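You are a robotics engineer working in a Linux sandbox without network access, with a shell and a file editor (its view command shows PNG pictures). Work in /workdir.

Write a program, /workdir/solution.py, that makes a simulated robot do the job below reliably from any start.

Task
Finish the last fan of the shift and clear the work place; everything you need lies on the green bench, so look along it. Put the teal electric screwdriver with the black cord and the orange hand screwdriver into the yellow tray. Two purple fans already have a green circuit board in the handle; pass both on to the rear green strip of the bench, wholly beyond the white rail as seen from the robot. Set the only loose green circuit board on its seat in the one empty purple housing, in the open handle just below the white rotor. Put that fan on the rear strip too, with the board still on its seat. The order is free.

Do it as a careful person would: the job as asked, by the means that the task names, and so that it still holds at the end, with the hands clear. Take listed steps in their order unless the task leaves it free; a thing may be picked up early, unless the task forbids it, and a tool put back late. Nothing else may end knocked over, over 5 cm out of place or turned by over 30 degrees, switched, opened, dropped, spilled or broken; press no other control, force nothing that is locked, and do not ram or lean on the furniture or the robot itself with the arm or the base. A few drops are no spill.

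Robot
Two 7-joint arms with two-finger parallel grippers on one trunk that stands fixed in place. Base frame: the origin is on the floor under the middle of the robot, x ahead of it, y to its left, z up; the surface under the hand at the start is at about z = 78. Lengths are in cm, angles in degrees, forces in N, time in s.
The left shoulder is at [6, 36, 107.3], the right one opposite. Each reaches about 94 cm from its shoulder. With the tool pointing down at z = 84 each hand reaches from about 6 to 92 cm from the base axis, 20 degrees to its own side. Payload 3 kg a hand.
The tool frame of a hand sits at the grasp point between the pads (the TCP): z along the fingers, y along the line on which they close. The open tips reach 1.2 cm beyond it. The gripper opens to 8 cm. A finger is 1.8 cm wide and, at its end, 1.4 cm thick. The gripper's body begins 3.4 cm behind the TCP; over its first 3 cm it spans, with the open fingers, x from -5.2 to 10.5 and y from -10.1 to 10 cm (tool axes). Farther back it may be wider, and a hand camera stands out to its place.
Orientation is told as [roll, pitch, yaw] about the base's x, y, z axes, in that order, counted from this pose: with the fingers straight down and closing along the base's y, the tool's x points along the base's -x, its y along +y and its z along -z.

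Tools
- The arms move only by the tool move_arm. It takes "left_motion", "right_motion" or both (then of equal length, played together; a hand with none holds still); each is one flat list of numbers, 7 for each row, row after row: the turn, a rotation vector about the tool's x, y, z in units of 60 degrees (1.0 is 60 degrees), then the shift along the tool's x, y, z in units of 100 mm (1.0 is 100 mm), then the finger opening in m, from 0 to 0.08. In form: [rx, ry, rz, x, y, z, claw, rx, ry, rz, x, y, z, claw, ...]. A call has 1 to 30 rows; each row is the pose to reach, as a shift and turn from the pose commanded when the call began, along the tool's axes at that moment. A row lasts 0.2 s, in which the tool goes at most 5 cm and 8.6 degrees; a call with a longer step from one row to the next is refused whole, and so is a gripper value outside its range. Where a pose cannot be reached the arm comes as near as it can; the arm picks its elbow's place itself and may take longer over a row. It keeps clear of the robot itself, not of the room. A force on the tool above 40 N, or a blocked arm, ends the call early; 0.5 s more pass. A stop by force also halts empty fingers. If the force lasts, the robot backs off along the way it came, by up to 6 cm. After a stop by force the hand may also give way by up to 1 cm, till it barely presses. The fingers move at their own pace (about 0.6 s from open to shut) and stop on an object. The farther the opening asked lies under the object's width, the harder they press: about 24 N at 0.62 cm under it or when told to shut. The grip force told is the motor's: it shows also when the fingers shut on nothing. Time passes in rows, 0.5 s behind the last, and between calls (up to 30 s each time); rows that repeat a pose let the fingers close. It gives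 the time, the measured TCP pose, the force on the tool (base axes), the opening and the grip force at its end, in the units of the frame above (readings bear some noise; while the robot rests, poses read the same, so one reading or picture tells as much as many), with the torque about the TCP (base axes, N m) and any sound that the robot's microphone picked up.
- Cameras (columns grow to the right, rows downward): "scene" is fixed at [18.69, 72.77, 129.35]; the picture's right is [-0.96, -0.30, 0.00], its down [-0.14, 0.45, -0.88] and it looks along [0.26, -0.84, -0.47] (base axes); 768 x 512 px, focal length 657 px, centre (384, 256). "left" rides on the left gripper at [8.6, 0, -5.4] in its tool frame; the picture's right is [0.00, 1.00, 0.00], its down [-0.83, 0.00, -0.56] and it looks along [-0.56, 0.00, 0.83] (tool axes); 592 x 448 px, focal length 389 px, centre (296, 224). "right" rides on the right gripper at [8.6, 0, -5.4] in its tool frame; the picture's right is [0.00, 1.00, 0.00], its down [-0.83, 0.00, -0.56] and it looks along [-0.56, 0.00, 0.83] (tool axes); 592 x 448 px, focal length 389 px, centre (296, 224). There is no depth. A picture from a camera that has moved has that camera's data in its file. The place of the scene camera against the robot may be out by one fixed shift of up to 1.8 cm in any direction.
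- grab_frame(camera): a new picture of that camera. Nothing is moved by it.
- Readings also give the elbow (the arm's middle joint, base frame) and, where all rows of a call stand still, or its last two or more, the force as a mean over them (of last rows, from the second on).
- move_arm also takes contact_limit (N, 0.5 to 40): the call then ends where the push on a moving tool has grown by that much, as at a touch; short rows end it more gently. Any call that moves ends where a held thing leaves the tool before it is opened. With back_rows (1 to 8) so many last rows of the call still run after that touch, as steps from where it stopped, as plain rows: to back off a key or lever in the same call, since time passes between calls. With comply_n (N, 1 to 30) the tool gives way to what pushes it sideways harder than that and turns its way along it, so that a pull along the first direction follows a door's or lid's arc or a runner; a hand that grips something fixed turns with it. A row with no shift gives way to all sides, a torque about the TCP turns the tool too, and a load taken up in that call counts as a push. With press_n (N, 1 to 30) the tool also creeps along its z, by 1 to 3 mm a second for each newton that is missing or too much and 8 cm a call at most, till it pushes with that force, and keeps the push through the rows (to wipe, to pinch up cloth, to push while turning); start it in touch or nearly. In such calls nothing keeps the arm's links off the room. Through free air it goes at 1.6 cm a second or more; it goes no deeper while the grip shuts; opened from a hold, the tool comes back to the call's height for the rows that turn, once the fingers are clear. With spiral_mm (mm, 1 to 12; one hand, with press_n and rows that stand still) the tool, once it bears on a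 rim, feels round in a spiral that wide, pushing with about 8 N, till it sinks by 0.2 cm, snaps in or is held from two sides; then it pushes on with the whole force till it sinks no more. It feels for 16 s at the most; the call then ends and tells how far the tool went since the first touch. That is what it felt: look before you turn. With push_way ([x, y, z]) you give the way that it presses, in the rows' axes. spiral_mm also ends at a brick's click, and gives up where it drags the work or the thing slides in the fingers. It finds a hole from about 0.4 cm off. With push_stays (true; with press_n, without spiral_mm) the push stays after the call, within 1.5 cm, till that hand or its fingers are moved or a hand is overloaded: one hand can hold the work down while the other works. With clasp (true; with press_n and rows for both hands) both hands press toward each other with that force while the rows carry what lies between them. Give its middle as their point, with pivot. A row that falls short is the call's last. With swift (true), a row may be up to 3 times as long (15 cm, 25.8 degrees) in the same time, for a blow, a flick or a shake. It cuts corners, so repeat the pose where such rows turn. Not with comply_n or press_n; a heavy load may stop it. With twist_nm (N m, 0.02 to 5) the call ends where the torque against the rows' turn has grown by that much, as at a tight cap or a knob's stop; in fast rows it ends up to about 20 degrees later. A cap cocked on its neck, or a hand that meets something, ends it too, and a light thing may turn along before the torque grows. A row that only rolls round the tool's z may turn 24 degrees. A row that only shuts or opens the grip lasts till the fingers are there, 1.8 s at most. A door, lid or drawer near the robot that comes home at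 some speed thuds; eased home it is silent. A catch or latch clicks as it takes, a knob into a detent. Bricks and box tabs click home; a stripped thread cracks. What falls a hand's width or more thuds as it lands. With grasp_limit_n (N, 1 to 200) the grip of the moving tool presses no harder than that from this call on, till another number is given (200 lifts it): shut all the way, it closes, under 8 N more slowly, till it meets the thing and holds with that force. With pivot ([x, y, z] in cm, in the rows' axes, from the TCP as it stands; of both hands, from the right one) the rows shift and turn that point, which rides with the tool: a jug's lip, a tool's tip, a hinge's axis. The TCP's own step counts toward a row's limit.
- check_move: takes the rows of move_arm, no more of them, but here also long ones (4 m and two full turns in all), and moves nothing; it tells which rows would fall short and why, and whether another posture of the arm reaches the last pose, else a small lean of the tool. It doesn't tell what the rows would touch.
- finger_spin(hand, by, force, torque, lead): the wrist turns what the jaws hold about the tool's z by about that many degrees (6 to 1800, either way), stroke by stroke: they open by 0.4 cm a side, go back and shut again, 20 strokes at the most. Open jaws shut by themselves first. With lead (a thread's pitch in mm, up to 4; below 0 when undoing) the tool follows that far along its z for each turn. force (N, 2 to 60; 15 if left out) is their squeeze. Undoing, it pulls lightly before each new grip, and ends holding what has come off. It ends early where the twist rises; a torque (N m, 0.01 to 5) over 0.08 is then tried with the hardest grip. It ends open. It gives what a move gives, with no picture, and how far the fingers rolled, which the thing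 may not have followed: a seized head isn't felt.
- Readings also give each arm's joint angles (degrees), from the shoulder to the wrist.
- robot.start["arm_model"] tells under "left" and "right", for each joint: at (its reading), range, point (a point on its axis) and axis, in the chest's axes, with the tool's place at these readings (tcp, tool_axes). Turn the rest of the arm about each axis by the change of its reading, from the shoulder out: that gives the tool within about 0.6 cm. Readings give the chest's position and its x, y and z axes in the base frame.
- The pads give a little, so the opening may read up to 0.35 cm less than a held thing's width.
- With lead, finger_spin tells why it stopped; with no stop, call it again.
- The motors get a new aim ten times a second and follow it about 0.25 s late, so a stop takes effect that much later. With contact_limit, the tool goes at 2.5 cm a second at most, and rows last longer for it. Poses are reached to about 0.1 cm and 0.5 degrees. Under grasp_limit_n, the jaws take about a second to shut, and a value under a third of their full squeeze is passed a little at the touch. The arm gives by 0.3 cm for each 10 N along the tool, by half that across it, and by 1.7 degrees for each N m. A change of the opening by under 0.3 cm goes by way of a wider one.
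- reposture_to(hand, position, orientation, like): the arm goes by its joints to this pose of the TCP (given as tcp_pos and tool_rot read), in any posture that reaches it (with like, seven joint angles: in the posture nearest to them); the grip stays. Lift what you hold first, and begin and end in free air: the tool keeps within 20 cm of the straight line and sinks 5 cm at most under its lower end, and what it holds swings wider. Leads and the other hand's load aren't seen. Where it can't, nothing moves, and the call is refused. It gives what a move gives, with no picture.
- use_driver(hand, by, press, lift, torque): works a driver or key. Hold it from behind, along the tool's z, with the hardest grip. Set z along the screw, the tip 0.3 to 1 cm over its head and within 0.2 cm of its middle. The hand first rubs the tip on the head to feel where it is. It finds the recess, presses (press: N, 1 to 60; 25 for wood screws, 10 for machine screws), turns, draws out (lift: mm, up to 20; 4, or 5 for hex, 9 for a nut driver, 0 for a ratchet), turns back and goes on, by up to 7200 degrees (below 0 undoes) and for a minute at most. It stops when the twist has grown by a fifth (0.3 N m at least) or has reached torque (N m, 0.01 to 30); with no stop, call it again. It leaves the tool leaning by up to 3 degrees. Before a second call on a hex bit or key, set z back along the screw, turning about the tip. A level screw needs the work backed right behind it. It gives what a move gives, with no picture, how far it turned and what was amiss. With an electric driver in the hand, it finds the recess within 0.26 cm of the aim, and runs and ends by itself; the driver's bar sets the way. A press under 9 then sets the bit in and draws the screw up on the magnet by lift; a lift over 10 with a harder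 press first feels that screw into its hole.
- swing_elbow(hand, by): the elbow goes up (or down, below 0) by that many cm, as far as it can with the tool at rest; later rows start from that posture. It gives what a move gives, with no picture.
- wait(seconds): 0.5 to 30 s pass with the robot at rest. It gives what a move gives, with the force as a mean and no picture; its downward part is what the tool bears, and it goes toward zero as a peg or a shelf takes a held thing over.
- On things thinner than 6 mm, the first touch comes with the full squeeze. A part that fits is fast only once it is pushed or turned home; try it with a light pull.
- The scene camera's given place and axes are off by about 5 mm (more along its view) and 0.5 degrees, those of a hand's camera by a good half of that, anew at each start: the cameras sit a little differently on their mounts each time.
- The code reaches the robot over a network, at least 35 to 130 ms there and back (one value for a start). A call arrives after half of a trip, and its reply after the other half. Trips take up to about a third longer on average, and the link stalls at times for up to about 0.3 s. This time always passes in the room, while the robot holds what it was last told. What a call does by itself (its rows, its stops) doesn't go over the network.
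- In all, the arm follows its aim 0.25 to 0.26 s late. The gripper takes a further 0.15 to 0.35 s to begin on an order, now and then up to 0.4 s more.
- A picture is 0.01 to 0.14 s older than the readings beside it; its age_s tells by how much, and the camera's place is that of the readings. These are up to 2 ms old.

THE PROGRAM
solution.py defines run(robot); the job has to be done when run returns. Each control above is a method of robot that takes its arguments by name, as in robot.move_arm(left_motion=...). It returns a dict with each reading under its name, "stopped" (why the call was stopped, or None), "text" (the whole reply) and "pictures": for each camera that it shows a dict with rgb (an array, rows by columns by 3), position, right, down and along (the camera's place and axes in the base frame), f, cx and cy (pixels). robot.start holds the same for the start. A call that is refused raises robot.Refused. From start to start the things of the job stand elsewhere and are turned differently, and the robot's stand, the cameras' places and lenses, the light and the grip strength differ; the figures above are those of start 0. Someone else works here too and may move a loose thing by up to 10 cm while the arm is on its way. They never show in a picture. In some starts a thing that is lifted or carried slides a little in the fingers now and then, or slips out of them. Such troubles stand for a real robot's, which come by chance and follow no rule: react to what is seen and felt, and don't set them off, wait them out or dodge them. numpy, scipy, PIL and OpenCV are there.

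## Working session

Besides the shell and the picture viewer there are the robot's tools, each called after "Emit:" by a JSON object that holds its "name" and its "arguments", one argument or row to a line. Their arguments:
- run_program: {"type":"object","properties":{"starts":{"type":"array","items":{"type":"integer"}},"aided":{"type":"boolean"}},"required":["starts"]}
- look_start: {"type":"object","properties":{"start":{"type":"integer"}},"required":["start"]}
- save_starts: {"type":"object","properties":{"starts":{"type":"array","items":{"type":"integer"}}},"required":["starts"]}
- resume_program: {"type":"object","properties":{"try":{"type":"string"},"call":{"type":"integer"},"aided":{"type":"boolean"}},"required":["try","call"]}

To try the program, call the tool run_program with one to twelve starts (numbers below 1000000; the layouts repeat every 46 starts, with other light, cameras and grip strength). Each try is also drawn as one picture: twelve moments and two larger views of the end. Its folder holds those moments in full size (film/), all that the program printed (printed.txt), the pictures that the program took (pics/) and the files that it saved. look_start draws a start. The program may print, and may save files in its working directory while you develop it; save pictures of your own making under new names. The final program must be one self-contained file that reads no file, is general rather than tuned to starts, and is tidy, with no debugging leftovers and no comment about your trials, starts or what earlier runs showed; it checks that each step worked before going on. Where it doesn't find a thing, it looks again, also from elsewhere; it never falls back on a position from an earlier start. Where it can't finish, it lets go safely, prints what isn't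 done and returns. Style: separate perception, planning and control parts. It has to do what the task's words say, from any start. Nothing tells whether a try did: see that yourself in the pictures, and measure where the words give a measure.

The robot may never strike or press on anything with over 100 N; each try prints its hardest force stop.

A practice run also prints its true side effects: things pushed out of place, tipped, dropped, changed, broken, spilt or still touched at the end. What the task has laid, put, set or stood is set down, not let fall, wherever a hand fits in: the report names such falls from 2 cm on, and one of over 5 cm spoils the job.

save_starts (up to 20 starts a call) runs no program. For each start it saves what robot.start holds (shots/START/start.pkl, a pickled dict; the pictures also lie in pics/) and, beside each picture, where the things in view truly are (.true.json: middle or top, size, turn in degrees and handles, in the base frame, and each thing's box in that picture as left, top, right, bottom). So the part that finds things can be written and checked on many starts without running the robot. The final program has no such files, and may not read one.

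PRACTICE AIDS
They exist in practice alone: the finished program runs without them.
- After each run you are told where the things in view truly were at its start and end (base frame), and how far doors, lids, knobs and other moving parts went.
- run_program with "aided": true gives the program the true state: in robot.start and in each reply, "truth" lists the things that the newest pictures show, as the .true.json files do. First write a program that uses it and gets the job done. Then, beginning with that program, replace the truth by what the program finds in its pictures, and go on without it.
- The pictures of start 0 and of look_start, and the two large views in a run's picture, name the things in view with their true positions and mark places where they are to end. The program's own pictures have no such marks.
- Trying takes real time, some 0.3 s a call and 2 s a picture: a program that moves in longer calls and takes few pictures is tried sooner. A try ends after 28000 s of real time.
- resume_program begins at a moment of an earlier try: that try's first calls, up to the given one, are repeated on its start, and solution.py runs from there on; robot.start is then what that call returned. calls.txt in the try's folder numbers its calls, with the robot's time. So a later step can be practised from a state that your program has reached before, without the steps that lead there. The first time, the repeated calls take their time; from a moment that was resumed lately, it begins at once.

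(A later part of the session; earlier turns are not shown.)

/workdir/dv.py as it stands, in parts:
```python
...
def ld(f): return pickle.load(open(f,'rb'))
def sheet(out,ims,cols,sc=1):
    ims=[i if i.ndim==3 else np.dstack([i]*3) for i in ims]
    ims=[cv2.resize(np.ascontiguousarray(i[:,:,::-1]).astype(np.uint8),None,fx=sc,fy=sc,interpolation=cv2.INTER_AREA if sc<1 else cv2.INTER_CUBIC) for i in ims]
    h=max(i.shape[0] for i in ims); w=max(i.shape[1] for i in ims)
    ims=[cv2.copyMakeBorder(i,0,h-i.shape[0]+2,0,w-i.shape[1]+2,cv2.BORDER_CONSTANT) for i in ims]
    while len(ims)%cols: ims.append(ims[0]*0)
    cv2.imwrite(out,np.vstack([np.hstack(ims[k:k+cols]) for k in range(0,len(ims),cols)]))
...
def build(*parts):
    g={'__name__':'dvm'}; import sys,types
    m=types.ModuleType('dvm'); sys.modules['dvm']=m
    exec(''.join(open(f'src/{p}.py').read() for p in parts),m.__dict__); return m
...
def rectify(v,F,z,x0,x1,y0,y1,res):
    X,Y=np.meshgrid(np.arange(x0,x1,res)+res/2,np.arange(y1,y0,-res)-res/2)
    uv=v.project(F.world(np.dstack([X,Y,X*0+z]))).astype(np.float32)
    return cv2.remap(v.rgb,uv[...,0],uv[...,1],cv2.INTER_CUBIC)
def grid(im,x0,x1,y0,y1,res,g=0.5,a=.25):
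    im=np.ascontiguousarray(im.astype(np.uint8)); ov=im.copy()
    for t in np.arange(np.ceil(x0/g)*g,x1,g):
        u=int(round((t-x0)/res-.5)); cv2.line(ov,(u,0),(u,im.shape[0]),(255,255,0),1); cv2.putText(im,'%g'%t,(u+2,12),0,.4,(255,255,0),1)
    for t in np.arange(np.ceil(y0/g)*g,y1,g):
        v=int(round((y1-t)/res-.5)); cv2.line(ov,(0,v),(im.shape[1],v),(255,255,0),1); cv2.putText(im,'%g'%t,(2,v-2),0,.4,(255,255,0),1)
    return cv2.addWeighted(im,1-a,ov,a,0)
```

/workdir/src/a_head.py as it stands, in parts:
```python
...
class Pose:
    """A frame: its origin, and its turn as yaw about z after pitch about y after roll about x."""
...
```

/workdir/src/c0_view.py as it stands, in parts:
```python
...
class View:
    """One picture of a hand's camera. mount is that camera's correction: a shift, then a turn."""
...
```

```bash
cd /workdir; cat lib0.py; cat body.py; cat t13.py; cat t8.py; cat t9.py; ls runs; ls runs/012_start2 runs/012_start2/pics | head -60
```

```text
import numpy as np, cv2, pickle, time
from scipy.spatial.transform import Rotation as Rot
R0=np.diag([-1.,1.,-1.])
CAM_P=np.array([8.6,0,-5.4]); CAM_A=np.array([-0.5616,0,0.8274])
def rpy2R(rpy): return Rot.from_euler('xyz',rpy,degrees=True).as_matrix()@R0
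def ori(yaw=0,pitch=0,roll=0): return rpy2R([roll,pitch,yaw])
class Arm:
    def __init__(s,robot,side):
        s.robot=robot; s.side=side; s.last=robot.start; s.w=0.08; s.upd(robot.start)
    def upd(s,r):
        s.last=r; s.p=np.array(r[s.side+'_tcp_pos'],float); s.R=rpy2R(r[s.side+'_tool_rot']); return r
    def rows(s,p,R,w,step=4.0,ang=7.5,hold=0):
        d=s.R.T@(np.array(p)-s.p); rv=Rot.from_matrix(s.R.T@R).as_rotvec(degrees=True)
        n=int(max(1,np.ceil(np.linalg.norm(d)/step),np.ceil(np.linalg.norm(rv)/ang)))
        rows=[list(rv*k/n/60)+list(d*k/n/10)+[w] for k in range(1,n+1)]
        return rows+[rows[-1]]*hold
    def go(s,p,R=None,w=None,step=4.0,hold=0,**kw):
        if R is None: R=s.R
        if w is not None: s.w=w
        while True:
            rows=s.rows(p,R,s.w,step,hold=hold)
            t=time.time()
            r=s.upd(s.robot.move_arm(**{s.side+'_motion':[float(v) for row in rows[:30] for v in row]},**kw))
            print(s.side[0],np.round(p,2),'e',np.round(s.p-p,2),r[s.side+'_tool_rot'],'F',r[s.side+'_wrist_force'],'w',r[s.side+'_gripper_width'],r[s.side+'_grip_force'],r['stopped'] or '','t',r['clock'])
            if len(rows)<=30 or r['stopped']: return r
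    def look(s,target,dist,yaw=0,tilt=0):
        R=ori(yaw,34.17-tilt)
        a=R@CAM_A
        return s.go(np.array(target)-a*dist-R@CAM_P,R)
N=[0]
def save(robot,cam,name):
    r=robot.grab_frame(camera=cam)
    p=r['pictures'][cam]
    d={k:(np.array(p[k])) for k in ['rgb','position','right','down','along','f','cx','cy']}
    d['truth']=r.get('truth')
    pickle.dump(d,open(f'{name}.pkl','wb'))
    cv2.imwrite(f'{name}.png',d['rgb'][:,:,::-1])
    return r
def truth(r,name):
    t=r['truth']
    if isinstance(t,dict): t=t['things']
    for o in t:
        if o['name']==name: return o
def settle(A,p,R,tol=0.03,n=3):
    for k in range(n):
        r=A.upd(A.robot.wait(seconds=0.5))
        e=np.linalg.norm(A.p-p); a=Rot.from_matrix(A.R.T@R).magnitude()*57.3
        print('   settled',A.p,'err %.3f ang %.2f'%(e,a))
        if e<tol and a<0.3: break
        A.go(p,R)
def frame(yaw,pitch=0): return Rot.from_euler('ZY',[yaw,pitch],degrees=True).as_matrix()
def show(r,*names):
    for o in r['truth']:
        if any(n in o['name'] for n in names): print('      T',o['name'],o.get('centre',o.get('top')),o.get('yaw'),o.get('tilt'),o.get('foot_top_z'),o.get('corners',''))
def turn(A,p,yaw0,yaw1,pitch=0):
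    n=int(np.ceil(abs(yaw1-yaw0)/150)); p0=A.p.copy()
    for k in range(1,n+1): A.go(p0+(np.array(p)-p0)*k/n,ori(yaw0+(yaw1-yaw0)*k/n,pitch))

def trim(A,p,R,tol=0.035,n=6):
    for k in range(n):
        if np.linalg.norm(A.p-p)<tol: break
        A.go(A.p+(p-A.p)*0.7,A.R,hold=1)
def run(robot):
    L=Arm(robot,'left'); A=Arm(robot,'right')
    L.go([45,40,110],ori(0))
    F=frame(56.3); of=np.array([36.5,-0.1,78])
    W=lambda x,y,z: of+F@np.array([x,y,z])
    Y=56.3+180
    A.w=0.0
    turn(A,W(-0.4,-1.0,9),0,Y)
    for side,sg in enumerate([1,-1]):
        A.go(W(-0.35,-1.0,6.5),ori(Y),0.0,hold=1)
        p=W(-0.35,-1.0,3.8+1.2)
        A.go(p,ori(Y),step=0.5,hold=1); trim(A,p,ori(Y),0.06,1); save(robot,'right',f'at{side}')
        A.go(W(-0.1+1.4*sg,-1.0,5),ori(Y),step=0.3); r=save(robot,'right',f'mid{side}'); show(r,'current fan h')
        A.go(W(-0.1+3.4*sg,-1.0,5),ori(Y),step=0.3); r=save(robot,'right',f'out{side}'); show(r,'current fan h')
        A.go(W(-0.1+3.6*sg,0.0,5),ori(Y),step=0.3)
        A.go(W(-0.1+3.3*sg,-0.2,7),ori(Y),step=0.5)
        A.look(W(0,-1,3),14,Y,10); r=save(robot,'right',f'top{side}'); show(r,'current fan h','lead','plug')
from dv import *
import time,sys
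S=build('a_head','b_models','c0_view','c1_fit','c2_search')
ok=lambda p:(p[:,0]>15)&(p[:,0]<105)&(abs(p[:,1])<70)
M=[(S.FAN,'current fan housing',0,4),(S.ELECTRIC,'electric screwdriver',90,2),(S.MANUAL,'hand screwdriver',0,2),(S.TRAY,'yellow tray',0,1),(S.SCREW_BOX,None,0,2),(S.BOARD,'circuit board',0,4)]
for r in runs():
    ds=[ld(f) for f in sorted(glob.glob(f'{r}/survey*.pkl'))]; vs=[S.View(d,np.zeros(6),8) for d in ds]
    print(r[9:],end=' ')
    for m,name,dy,n in M:
        if len(sys.argv)>1 and m.name[0] not in sys.argv[1]: continue
        t=time.time(); res=S.search(m,vs,ok,n)
        o=next((T(d,name) for d in ds if name and T(d,name)),None)
        txt=''
        for sc,p in res:
            e=np.linalg.norm(p.pos[:2]-o['centre'][:2]) if o else 99
            txt+=' %.2f'%sc+(f'*({e:.1f},{S.wrap(p.yaw-o["yaw"]-dy):.0f})' if e<3 else '')
        print(f'| {m.name[:4]}{txt} {time.time()-t:.0f}s',end=' ')
    print(flush=True)
from dv import *
import time
S=build('a_head','b_models','c0_view','c1_fit')
def coarse(v,F,edges,rng=0.9):
    best=None
    P=np.vstack([e.points for e in edges]); N=np.vstack([e.normals for e in edges])
    for dx in np.arange(-rng,rng+.01,.07):
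        for dy in np.arange(-rng,rng+.01,.07):
            G=F.shifted([dx,dy,0]); s=0
            for e in edges: s+=np.clip(v.sample(e.layer,v.project(G.world(e.points+.05*e.normals)))-v.sample(e.layer,v.project(G.world(e.points-.05*e.normals))),-.15,.15).sum()
            if best is None or s>best[0]: best=(s,G)
    return best[1]
out={}
for r in runs():
    for side in 'lr':
        ds=[ld(f) for f in sorted(glob.glob(f'{r}/fan_{side}?.pkl'))]
        o=T(ds[0],'current fan housing'); F=S.pose(*o['centre'][:2],78,o['yaw'])@S.pose(-0.1,0,0)
        m=np.zeros(6); vs=[S.View(d,m,d['width']) for d in ds]
        singles=[S.fit_outline(S.FAN.edges,[v],coarse(v,F,S.FAN.edges)) for v in vs]
        P=np.vstack([e.points for e in S.FAN.edges])[::5]
        uv=[v.project(f.pose.world(P)) for v,f in zip(vs,singles)]
        x=S.least_squares(lambda x: np.r_[np.concatenate([(v.project(S.pose(x[0],x[1],78,x[2]).world(P),x[3:])-u).ravel() for v,u in zip(vs,uv)]),x[3:]*[3,3,3,30,30,30]],np.r_[F.pos[:2],F.yaw,np.zeros(6)]).x
        m[:]=x[3:]
        f=S.fit_outline(S.FAN.edges,vs,S.pose(x[0],x[1],78,x[2]),S.FLAT,(.12,.07,.05),True)
        m1=m.copy()
        g=S.fit_outline(S.FAN.edges,vs,f.pose,S.LEVEL,(.07,.05),True)
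        print(r[9:],side,[round(s.support,2) for s in singles],'%.2f'%f.support,F.local(f.pose.pos)[:2].round(3),'%.2f'%(f.pose.yaw-F.yaw),m1.round(2),'z %.3f'%g.pose.pos[2])
        out[r,side]=(f.pose.pos,f.pose.yaw,m1)
pickle.dump(out,open('cal.pkl','wb'))

# per-edge refinement
from dv import *
import sys
S=build('a_head','b_models','c0_view','c1_fit')
def report(edges,data,reach=0.07):
    for e in edges:
        A=[];b=[];W=[];n=0
        circ=np.ptp(e.normals,axis=0).max()>0.01
        for v,F in data:
            px,nm,w,seen=S.find_edge(v,e,F,reach); p0=v.project(F.world(e.points))
            cols=[e.normals,S.UP]+([[1,0,0],[0,1,0]] if circ else [])
            A.append(np.array([np.sum((v.project(F.world(e.points+0.01*np.array(c)))-p0)*nm,1)/.01 for c in cols]).T); b.append(np.sum((px-p0)*nm,1)); W.append(w); n+=seen.sum()
        A=np.vstack(A); b=np.concatenate(b); W=np.concatenate(W); x=np.zeros(A.shape[1])
        for k in range(6):
            w=W/(1+((A@x-b)/.5)**2); x=np.linalg.solve((A.T*w)@A+np.eye(len(x))*30,(A.T*w)@b)
        r=A@x-b
        c=e.points.mean(0); 
        print(f"{e.layer:8s} at {c.round(2)} n {e.normals[0].round(1)[:2] if not circ else 'ring'} dn {x[0]:+.3f} dz {x[1]:+.3f} {x[2:].round(3) if circ else ''} w {W.sum()/max(n,1):.2f} med {np.median(abs(r[W>.2])):.2f} ok {((abs(r)<1.2)&(W>.2)).sum()/max(n,1):.2f}")
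if __name__=='__main__':
    cal=ld('cal.pkl'); data=[]
    for (r,side),(p,yaw,m) in cal.items():
        if abs(m).max()>1.2: continue
        for f in sorted(glob.glob(f'{r}/fan_{side}?.pkl')):
            d=ld(f); data.append((S.View(d,m,d['width']),S.Pose(p,yaw)))
    report(S.FAN.edges,data)
    top=[(v,F) for v,F in data if v.camera()[1][2,2]<-0.99]
    a=(-2.6,2.6,-3,2.2,0.007)
    ims=[grid(np.clip(np.mean([rectify(v,F,z,*a) for v,F in top],0)*1.6-90,0,255),*a) for z in (3.04,3.62)]
    sheet('v/a.png',ims,2)
002_start0
003_start0
004_start0
005_start0
006_start0
007_start0
008_start0
009_start0
010_start1
011_start1
012_start10
012_start11
012_start15
012_start17
012_start2
012_start3
012_start4
012_start5
012_start7
012_start8
runs/012_start2:
board_l0.pkl
board_l1.pkl
board_r0.pkl
board_r1.pkl
calls.txt
done_l0.pkl
electric_l0.pkl
fan_l0.pkl
fan_l1.pkl
fan_l2.pkl
fan_l3.pkl
fan_r0.pkl
fan_r1.pkl
fan_r2.pkl
fan_r3.pkl
film
film.png
hand_l0.pkl
log.txt
pics
printed.txt
solution.py
survey-10.pkl
survey-42.pkl
survey16.pkl
survey44.pkl

runs/012_start2/pics:
000_left.json
000_left.png
000_right.json
000_right.png
000_scene.json
000_scene.png
003_right.json
003_right.png
006_right.json
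006_right.png
010_left.json
010_left.png
012_left.json
012_left.png
016_left.json
016_left.png
018_left.json
018_left.png
021_left.json
021_left.png
025_left.json
025_left.png
029_left.json
029_left.png
031_left.json
031_left.png
035_left.json
035_left.png
040_left.json
040_left.png
044_left.json
```

View /workdir/start0/pics/000_scene.png

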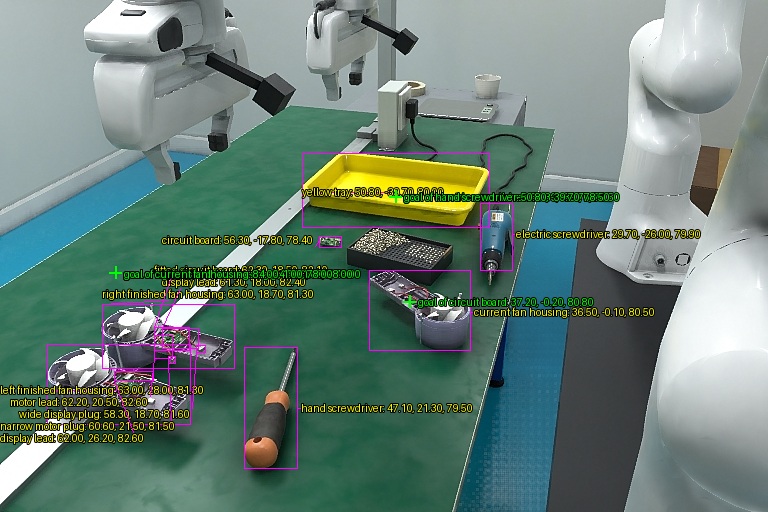

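```bash
cd /workdir; cat > t14.py <<'E'
from dv import *
S=build('a_head','b_models','c0_view','c1_fit')
cal=ld('cal.pkl')
r='runs/012_start2'
p,yaw,m=cal[r,'l']; F=S.Pose(p,yaw)
ims=[]
for k in range(4):
    d=ld(f'{r}/fan_l{k}.pkl'); v=S.View(d,m,8)
    a=(-3.5,3.5,-6,3,0.018)
    ims.append(grid(np.clip(rectify(v,F,3.6,*a)*1.3,0,255),*a,g=1,a=.15))
d=ld(f'{r}/done_l0.pkl'); ims.append(d['rgb'][:, 100:490]); ims.append(ld(f'{r}/fan_l1.pkl')['rgb'][:,100:490])
sheet('v/a.png',ims,3)
for o in d['truth']: print(o)
E
python t14.py | cut -c1-260
```

```text
{'name': 'electric screwdriver', 'centre': [34.8, -25.9, 79.9], 'size': [5.2, 3.8, 22.6], 'yaw': 7.0, 'tilt': 90, 'foot_top_z': [78.0, 81.8]}
{'name': 'yellow tray', 'centre': [54.6, -41.8, 80.0], 'size': [22.0, 32.0, 4.0], 'yaw': -10.0, 'tilt': 0, 'foot_top_z': [78.0, 82.0]}
{'name': 'hand screwdriver', 'centre': [55.1, 30.9, 79.5], 'size': [20.4, 3.4, 3.1], 'yaw': 89.0, 'tilt': 0, 'foot_top_z': [78.0, 81.1], 'handles': [[55.0, 25.3, 79.5]]}
{'name': 'right finished fan housing', 'centre': [68.0, 18.7, 81.3], 'size': [7.8, 16.7, 5.0], 'yaw': -93.0, 'tilt': 0, 'foot_top_z': [78.8, 83.8]}
{'name': 'rear bench strip', 'top': [89.0, 1.0, 78.0], 'size': [170.0, 26.0], 'yaw': -90.0}
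{'name': 'left finished fan housing', 'centre': [68.0, 28.0, 81.3], 'size': [7.8, 16.7, 5.0], 'yaw': -96.0, 'tilt': 0, 'foot_top_z': [78.8, 83.8]}
{'name': 'circuit board', 'centre': [60.7, -1.1, 78.4], 'size': [3.5, 2.8, 0.9], 'yaw': -145.0, 'tilt': 12, 'foot_top_z': [77.6, 79.3]}
{'name': 'current fan board seat', 'top': [47.3, 3.2, 80.8], 'size': [3.8, 2.9], 'yaw': 132.0}
{'name': 'current fan housing', 'centre': [47.0, 2.5, 80.5], 'size': [7.8, 16.7, 5.0], 'yaw': 132.0, 'tilt': 0, 'foot_top_z': [78.0, 83.0]}
{'name': 'right finished fan rotor', 'centre': [72.8, 18.5, 82.8], 'moves': 'turns', 'axis': [0.0, 0.0, 1.0], 'pivot': [72.8, 18.5, 82.8], 'now': -0.0, 'shut_open': [0.0, 360.0]}
{'name': 'motor lead', 'centre': [67.2, 20.5, 82.6], 'corners': [[69.2, 19.4, 82.5], [65.5, 21.5, 82.0], [65.5, 21.5, 82.0], [69.2, 19.4, 82.5]], 'top_z': 83.0}
{'name': 'display lead', 'centre': [66.3, 18.0, 82.4], 'corners': [[69.1, 17.8, 82.5], [63.6, 18.7, 81.6], [63.6, 18.7, 81.6], [69.1, 17.8, 82.5]], 'top_z': 82.9}
{'name': 'rotor-side screw', 'centre': [68.3, 18.9, 81.8], 'size': [0.4, 0.4, 0.8], 'yaw': -93.0, 'tilt': 0, 'foot_top_z': [81.4, 82.2]}
{'name': 'fitted circuit board', 'centre': [67.3, 18.5, 82.1], 'size': [3.5, 2.8, 0.9], 'yaw': -93.0, 'tilt': 0, 'foot_top_z': [81.6, 82.5]}
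{'name': 'handle-side screw', 'centre': [66.3, 18.3, 81.8], 'size': [0.4, 0.4, 0.8], 'yaw': -63.0, 'tilt': 0, 'foot_top_z': [81.4, 82.2]}
{'name': 'narrow motor plug', 'centre': [65.6, 21.5, 81.5], 'size': [0.5, 0.6, 0.7], 'yaw': -93.0, 'tilt': 5, 'foot_top_z': [81.1, 81.8]}
```

View /workdir/v/a.png

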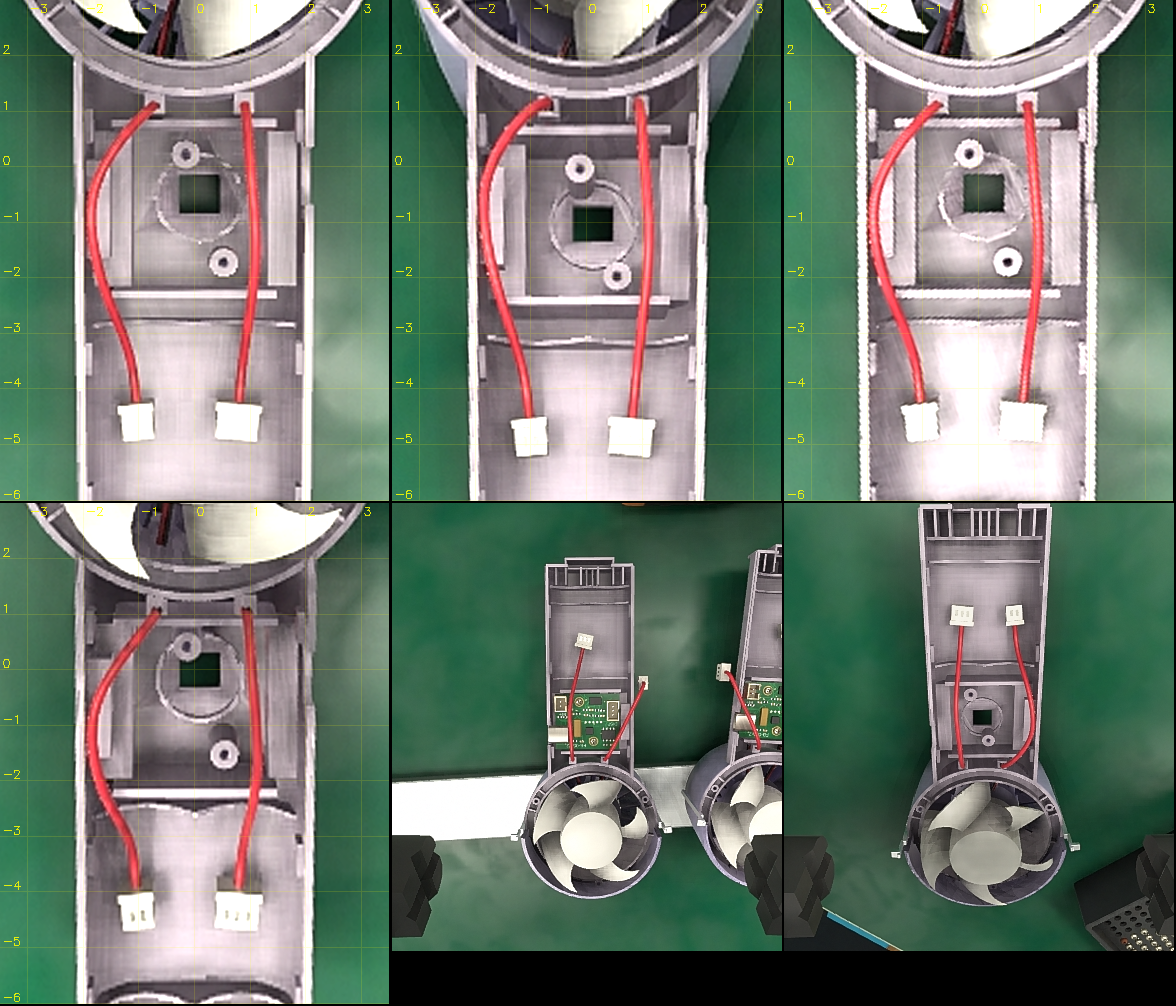

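```bash
cd /workdir; ls runs/006_start0 runs/007_start0 runs/008_start0 runs/009_start0| head -80; sed -n '/^def run/,$p' runs/006_start0/solution.py; cut -c1-170 runs/006_start0/printed.txt | head -50
```

```text
runs/006_start0:
at0.pkl
at0.png
at1.pkl
at1.png
calls.txt
film
film.png
out0.pkl
out0.png
out1.pkl
out1.png
pics
pre.pkl
pre.png
printed.txt
shut0.pkl
shut0.png
shut1.pkl
shut1.png
solution.py
top0.pkl
top0.png
top1.pkl
top1.png
top2.pkl
top2.png

runs/007_start0:
calls.txt
e-0.85.pkl
e-0.85.png
e-4.4.pkl
e-4.4.png
eover.pkl
eover.png
etray.pkl
etray.png
eup-0.85.pkl
eup-0.85.png
eup-4.4.pkl
eup-4.4.png
fat-93.pkl
fat-93.png
fat-96.pkl
fat-96.png
fdone-93.pkl
fdone-93.png
fdone-96.pkl
fdone-96.png
film
film.png
fshut-93.pkl
fshut-93.png
fshut-96.pkl
fshut-96.png
fup-93.pkl
fup-93.png
fup-96.pkl
fup-96.png
h.pkl
h.png
htop.pkl
htop.png
hup.pkl
hup.png
pics
printed.txt
solution.py

runs/008_start0:
at0.pkl
at0.png
at1.pkl
at1.png
calls.txt
film
film.png
mid0.pkl
mid0.png
def run(robot):
    L=Arm(robot,'left'); A=Arm(robot,'right')
    L.go([45,40,110],ori(0))
    F=frame(56.3); of=np.array([36.5,-0.1,78])
    W=lambda x,y,z: of+F@np.array([x,y,z])
    Y=56.3+90   # camera on the handle side
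    A.go(W(1.0,-1.2,12),ori(Y-60),0.012)
    A.go(W(1.0,-1.2,7),ori(Y),hold=1); save(robot,'right','pre')
    for side,(x,sg) in enumerate([(1.0,1),(-1.9,-1)]):
        A.go(W(x,-1.2,7),ori(Y),0.012,hold=1)
        p=W(x,-1.2,3.72+1.2)
        A.go(p,ori(Y),step=0.4,hold=1); trim(A,p,ori(Y),0.06,2); save(robot,'right',f'at{side}')
        A.go(A.p,A.R,0.0,hold=5,grasp_limit_n=8); r=save(robot,'right',f'shut{side}'); show(r,'current fan h','lead')
        anchor=np.array([0.87*sg,1.15]); v=np.array([x,-1.2])-anchor; ang0=np.arctan2(v[0],-v[1]); rad=np.linalg.norm(v)
        A.go(W(*(anchor+v*0.9),3.72+1.2+0.9),ori(Y),step=0.3)
        for a in (30,60,90):
            t=np.radians(a*sg); t=ang0+(t-ang0)*1
            A.go(W(*(anchor+0.9*rad*np.array([np.sin(t),-np.cos(t)])),3.72+1.2+0.9),ori(Y+np.degrees(t-ang0)),step=0.3)
        r=save(robot,'right',f'out{side}'); show(r,'current fan h','lead','plug')
        A.go(A.p+[0,0,-0.7],A.R,step=0.3)
        A.go(A.p,A.R,0.012,hold=3)
        A.go(A.p+[0,0,3],A.R,step=0.5)
        A.look(W(0,-1,3),14,Y,10); r=save(robot,'right',f'top{side}'); show(r,'current fan h','lead','plug')
    robot.wait(seconds=10)
    r=save(robot,'right',f'top2'); show(r,'current fan h','lead','plug')
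l [ 45  40 110] e [-0.05  0.01 -0.04] [0.0, 0.0, 0.0] F [-0.1, 0.0, 1.0] w 8.0 0.0  t 2.8
r [3.805e+01 7.000e-02 9.000e+01] e [-0.05  0.18 -0.01] [-0.1, 0.3, 86.6] F [-0.1, 0.1, -0.7] w 1.2 0.1  t 5.8
r [3.805e+01 7.000e-02 8.500e+01] e [-0.   -0.09  0.06] [-0.3, -0.2, 146.2] F [-0.5, 0.3, -0.5] w 1.2 0.1  t 8.3
r [3.805e+01 7.000e-02 8.500e+01] e [-0.05  0.05  0.01] [0.0, 0.2, 146.1] F [0.6, 0.4, 0.5] w 1.2 0.0  t 9.6
r [3.805e+01 7.000e-02 8.292e+01] e [ 0.08 -0.17 -0.02] [0.1, -0.2, 146.1] F [0.8, -0.3, 1.1] w 1.2 0.0  t 11.6
r [3.808e+01 2.000e-02 8.291e+01] e [-0.01 -0.02  0.01] [0.1, -0.3, 146.1] F [0.2, -0.7, -0.9] w 1.2 0.1  t 12.7
r [3.806e+01 5.000e-02 8.292e+01] e [ 0.04  0.05 -0.04] [0.0, -0.2, 146.1] F [0.7, -0.9, 1.4] w 1.21 0.4  t 13.7
r [38.1   0.1  82.88] e [0. 0. 0.] [0.0, -0.2, 146.1] F [-0.2, 0.0, 0.6] w 0.0 20.6  t 16.4
      T current fan housing [36.5, -0.1, 80.5] 56.0 0 [78.0, 83.0] 
      T display lead [38.4, -0.1, 81.6] None None None [[40.7, -1.7, 80.8], [36.0, 1.3, 81.7], [36.0, 1.3, 81.7], [40.7, -1.7, 80.8]]
      T motor lead [37.0, -2.1, 81.6] None None None [[39.5, -3.4, 80.8], [35.1, 0.0, 81.7], [35.1, 0.0, 81.7], [39.5, -3.4, 80.8]]
r [37.85  0.19 83.82] e [-0.   -0.05 -0.06] [0.0, -0.2, 146.6] F [0.5, 0.2, -0.3] w 0.0 20.8  t 18.0
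r [38.14  1.13 83.82] e [ 0.02  0.09 -0.01] [0.1, -0.1, 173.1] F [0.2, -0.6, -0.6] w 0.0 20.5  t 19.5
r [37.92  2.2  83.82] e [-0.04  0.04  0.03] [0.2, 0.1, -156.9] F [0.0, 0.1, 1.0] w 0.0 20.7  t 21.1
r [37.2   3.02 83.82] e [ 0.04 -0.03  0.01] [0.3, 0.2, -127.1] F [0.3, -0.1, 0.3] w 0.0 20.3  t 22.8
      T current fan housing [36.9, 0.3, 80.5] 60.0 0 [78.0, 83.0] 
      T display lead [37.7, 3.0, 82.3] None None None [[39.9, 3.8, 81.5], [39.9, 3.8, 81.5], [36.3, 1.7, 81.8], [36.5, 1.6, 82.0]]
      T wide display plug [39.9, 3.7, 81.3] -4.0 36 [80.8, 81.9] 
      T motor lead [37.5, -1.7, 81.6] None None None [[40.0, -3.0, 80.8], [35.5, 0.3, 81.7], [35.5, 0.3, 81.7], [40.0, -3.0, 80.8]]
      T narrow motor plug [40.3, -3.2, 80.8] 99.0 90 [80.5, 81.0] 
r [37.24  2.99 83.13] e [-0.06  0.09 -0.04] [0.2, 0.1, -126.7] F [-0.8, 0.2, 0.4] w 0.0 21.3  t 24.2
r [37.18  3.08 83.09] e [ 0.04 -0.11  0.  ] [0.2, 0.1, -126.8] F [0.5, 0.5, 0.3] w 1.18 0.0  t 26.2
r [37.22  2.97 86.09] e [ 0.    0.06 -0.07] [0.2, 0.1, -126.8] F [-0.9, -0.4, -1.0] w 1.19 0.1  t 28.1
r [34.67  1.12 86.34] e [-0.01 -0.02  0.11] [-0.2, 24.1, 145.8] F [0.4, 0.5, 0.4] w 1.19 0.0  t 31.1
      T current fan housing [36.6, 0.4, 80.5] 61.0 0 [78.0, 83.0] 
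      T display lead [37.3, 3.1, 81.5] None None None [[39.2, 4.4, 80.2], [39.2, 4.4, 80.2], [36.0, 1.7, 81.7], [36.4, 1.6, 82.2]]
      T motor lead [37.2, -1.6, 81.6] None None None [[39.9, -2.9, 80.8], [35.3, 0.3, 81.7], [35.3, 0.3, 81.7], [39.9, -2.9, 80.8]]
      T wide display plug [39.2, 4.4, 80.0] -5.0 3 [79.6, 80.4] 
      T narrow motor plug [40.1, -3.0, 80.8] 70.0 90 [80.5, 81.0] 
r [36.44 -2.35 85.  ] e [-0.02 -0.07 -0.08] [0.1, 0.0, 146.6] F [-2.0, -0.7, -0.8] w 1.19 0.0  t 32.9
r [36.44 -2.35 82.92] e [0.04 0.08 0.15] [0.1, 0.0, 146.6] F [0.6, 0.2, -1.0] w 1.19 0.1  t 35.0
r [36.45 -2.32 82.96] e [-0.03 -0.08  0.03] [0.1, 0.1, 146.6] F [-0.3, 0.1, -0.2] w 1.19 0.0  t 36.0
r [36.44 -2.36 82.94] e [-0.06  0.05 -0.07] [0.1, 0.1, 146.6] F [0.9, -0.3, 0.4] w 1.19 0.0  t 37.0
r [36.38 -2.31 82.87] e [0.01 0.01 0.02] [0.1, 0.1, 146.4] F [0.6, 0.0, 0.7] w 0.0 18.9  t 39.4
      T current fan housing [36.6, 0.2, 80.5] 59.0 0 [78.0, 83.0] 
      T motor lead [37.2, -1.8, 81.4] None None None [[39.8, -3.2, 80.8], [35.3, 0.3, 81.7], [35.3, 0.3, 81.7], [39.8, -3.2, 80.8]]
      T display lead [37.4, 3.0, 81.5] None None None [[39.4, 4.2, 80.2], [39.4, 4.2, 80.2], [36.1, 1.6, 81.7], [36.3, 1.5, 82.0]]
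r [36.31 -2.13 83.82] e [ 0.04  0.05 -0.02] [0.1, 0.1, 146.4] F [-0.4, 0.4, -0.4] w 0.0 18.8  t 41.0
r [36.08 -2.26 83.82] e [-0.06 -0.06  0.02] [-0.2, -0.3, 139.6] F [0.7, 0.4, 0.1] w 0.0 18.8  t 42.1
r [34.91 -2.49 83.82] e [ 0.14  0.06 -0.02] [0.0, 0.0, 110.0] F [0.5, 0.0, -0.1] w 0.0 18.7  t 43.5
r [33.78 -2.11 83.82] e [-0.06 -0.05 -0.07] [-0.1, -0.1, 79.8] F [0.1, 0.2, 0.3] w 0.0 18.8  t 45.2
      T current fan housing [36.6, 0.2, 80.5] 59.0 0 [78.0, 83.0] 
      T motor lead [37.2, -1.8, 81.5] None None None [[39.8, -3.2, 80.8], [35.3, 0.3, 81.7], [35.3, 0.3, 81.7], [39.8, -3.2, 80.8]]
      T display lead [37.4, 3.0, 81.5] None None None [[39.4, 4.2, 80.2], [39.4, 4.2, 80.2], [36.1, 1.6, 81.7], [36.3, 1.5, 82.0]]
      T narrow motor plug [40.0, -3.3, 80.8] 106.0 90 [80.5, 81.0] 
      T wide display plug [39.3, 4.2, 80.0] -4.0 3 [79.6, 80.4] 
r [33.72 -2.16 83.05] e [-0.03 -0.04  0.02] [0.0, 0.0, 80.0] F [-0.2, 0.2, 0.0] w 0.0 18.7  t 46.6
r [33.69 -2.2  83.07] e [0. 0. 0.] [0.0, 0.0, 80.0] F [0.8, -0.5, 0.4] w 1.2 0.0  t 48.4
r [33.69 -2.2  86.07] e [ 0.11  0.03 -0.04] [0.0, -0.1, 80.0] F [0.4, -0.1, 0.4] w 1.2 0.1  t 50.3
r [34.67  1.12 86.34] e [-0.07 -0.01  0.07] [0.4, 24.2, 146.8] F [0.9, 0.1, 0.0] w 1.2 0.0  t 52.9
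```

```bash
cd /workdir; cat > t15.py <<'E'
from dv import *
ims=[ld(f'runs/006_start0/top0.pkl')['rgb']]+[ld(f'runs/005_start0/{n}.pkl')['rgb'] for n in ('up','over','d3')]
sheet('v/a.png',ims,2)
E
python t15.py
```

```text
(no output)
```

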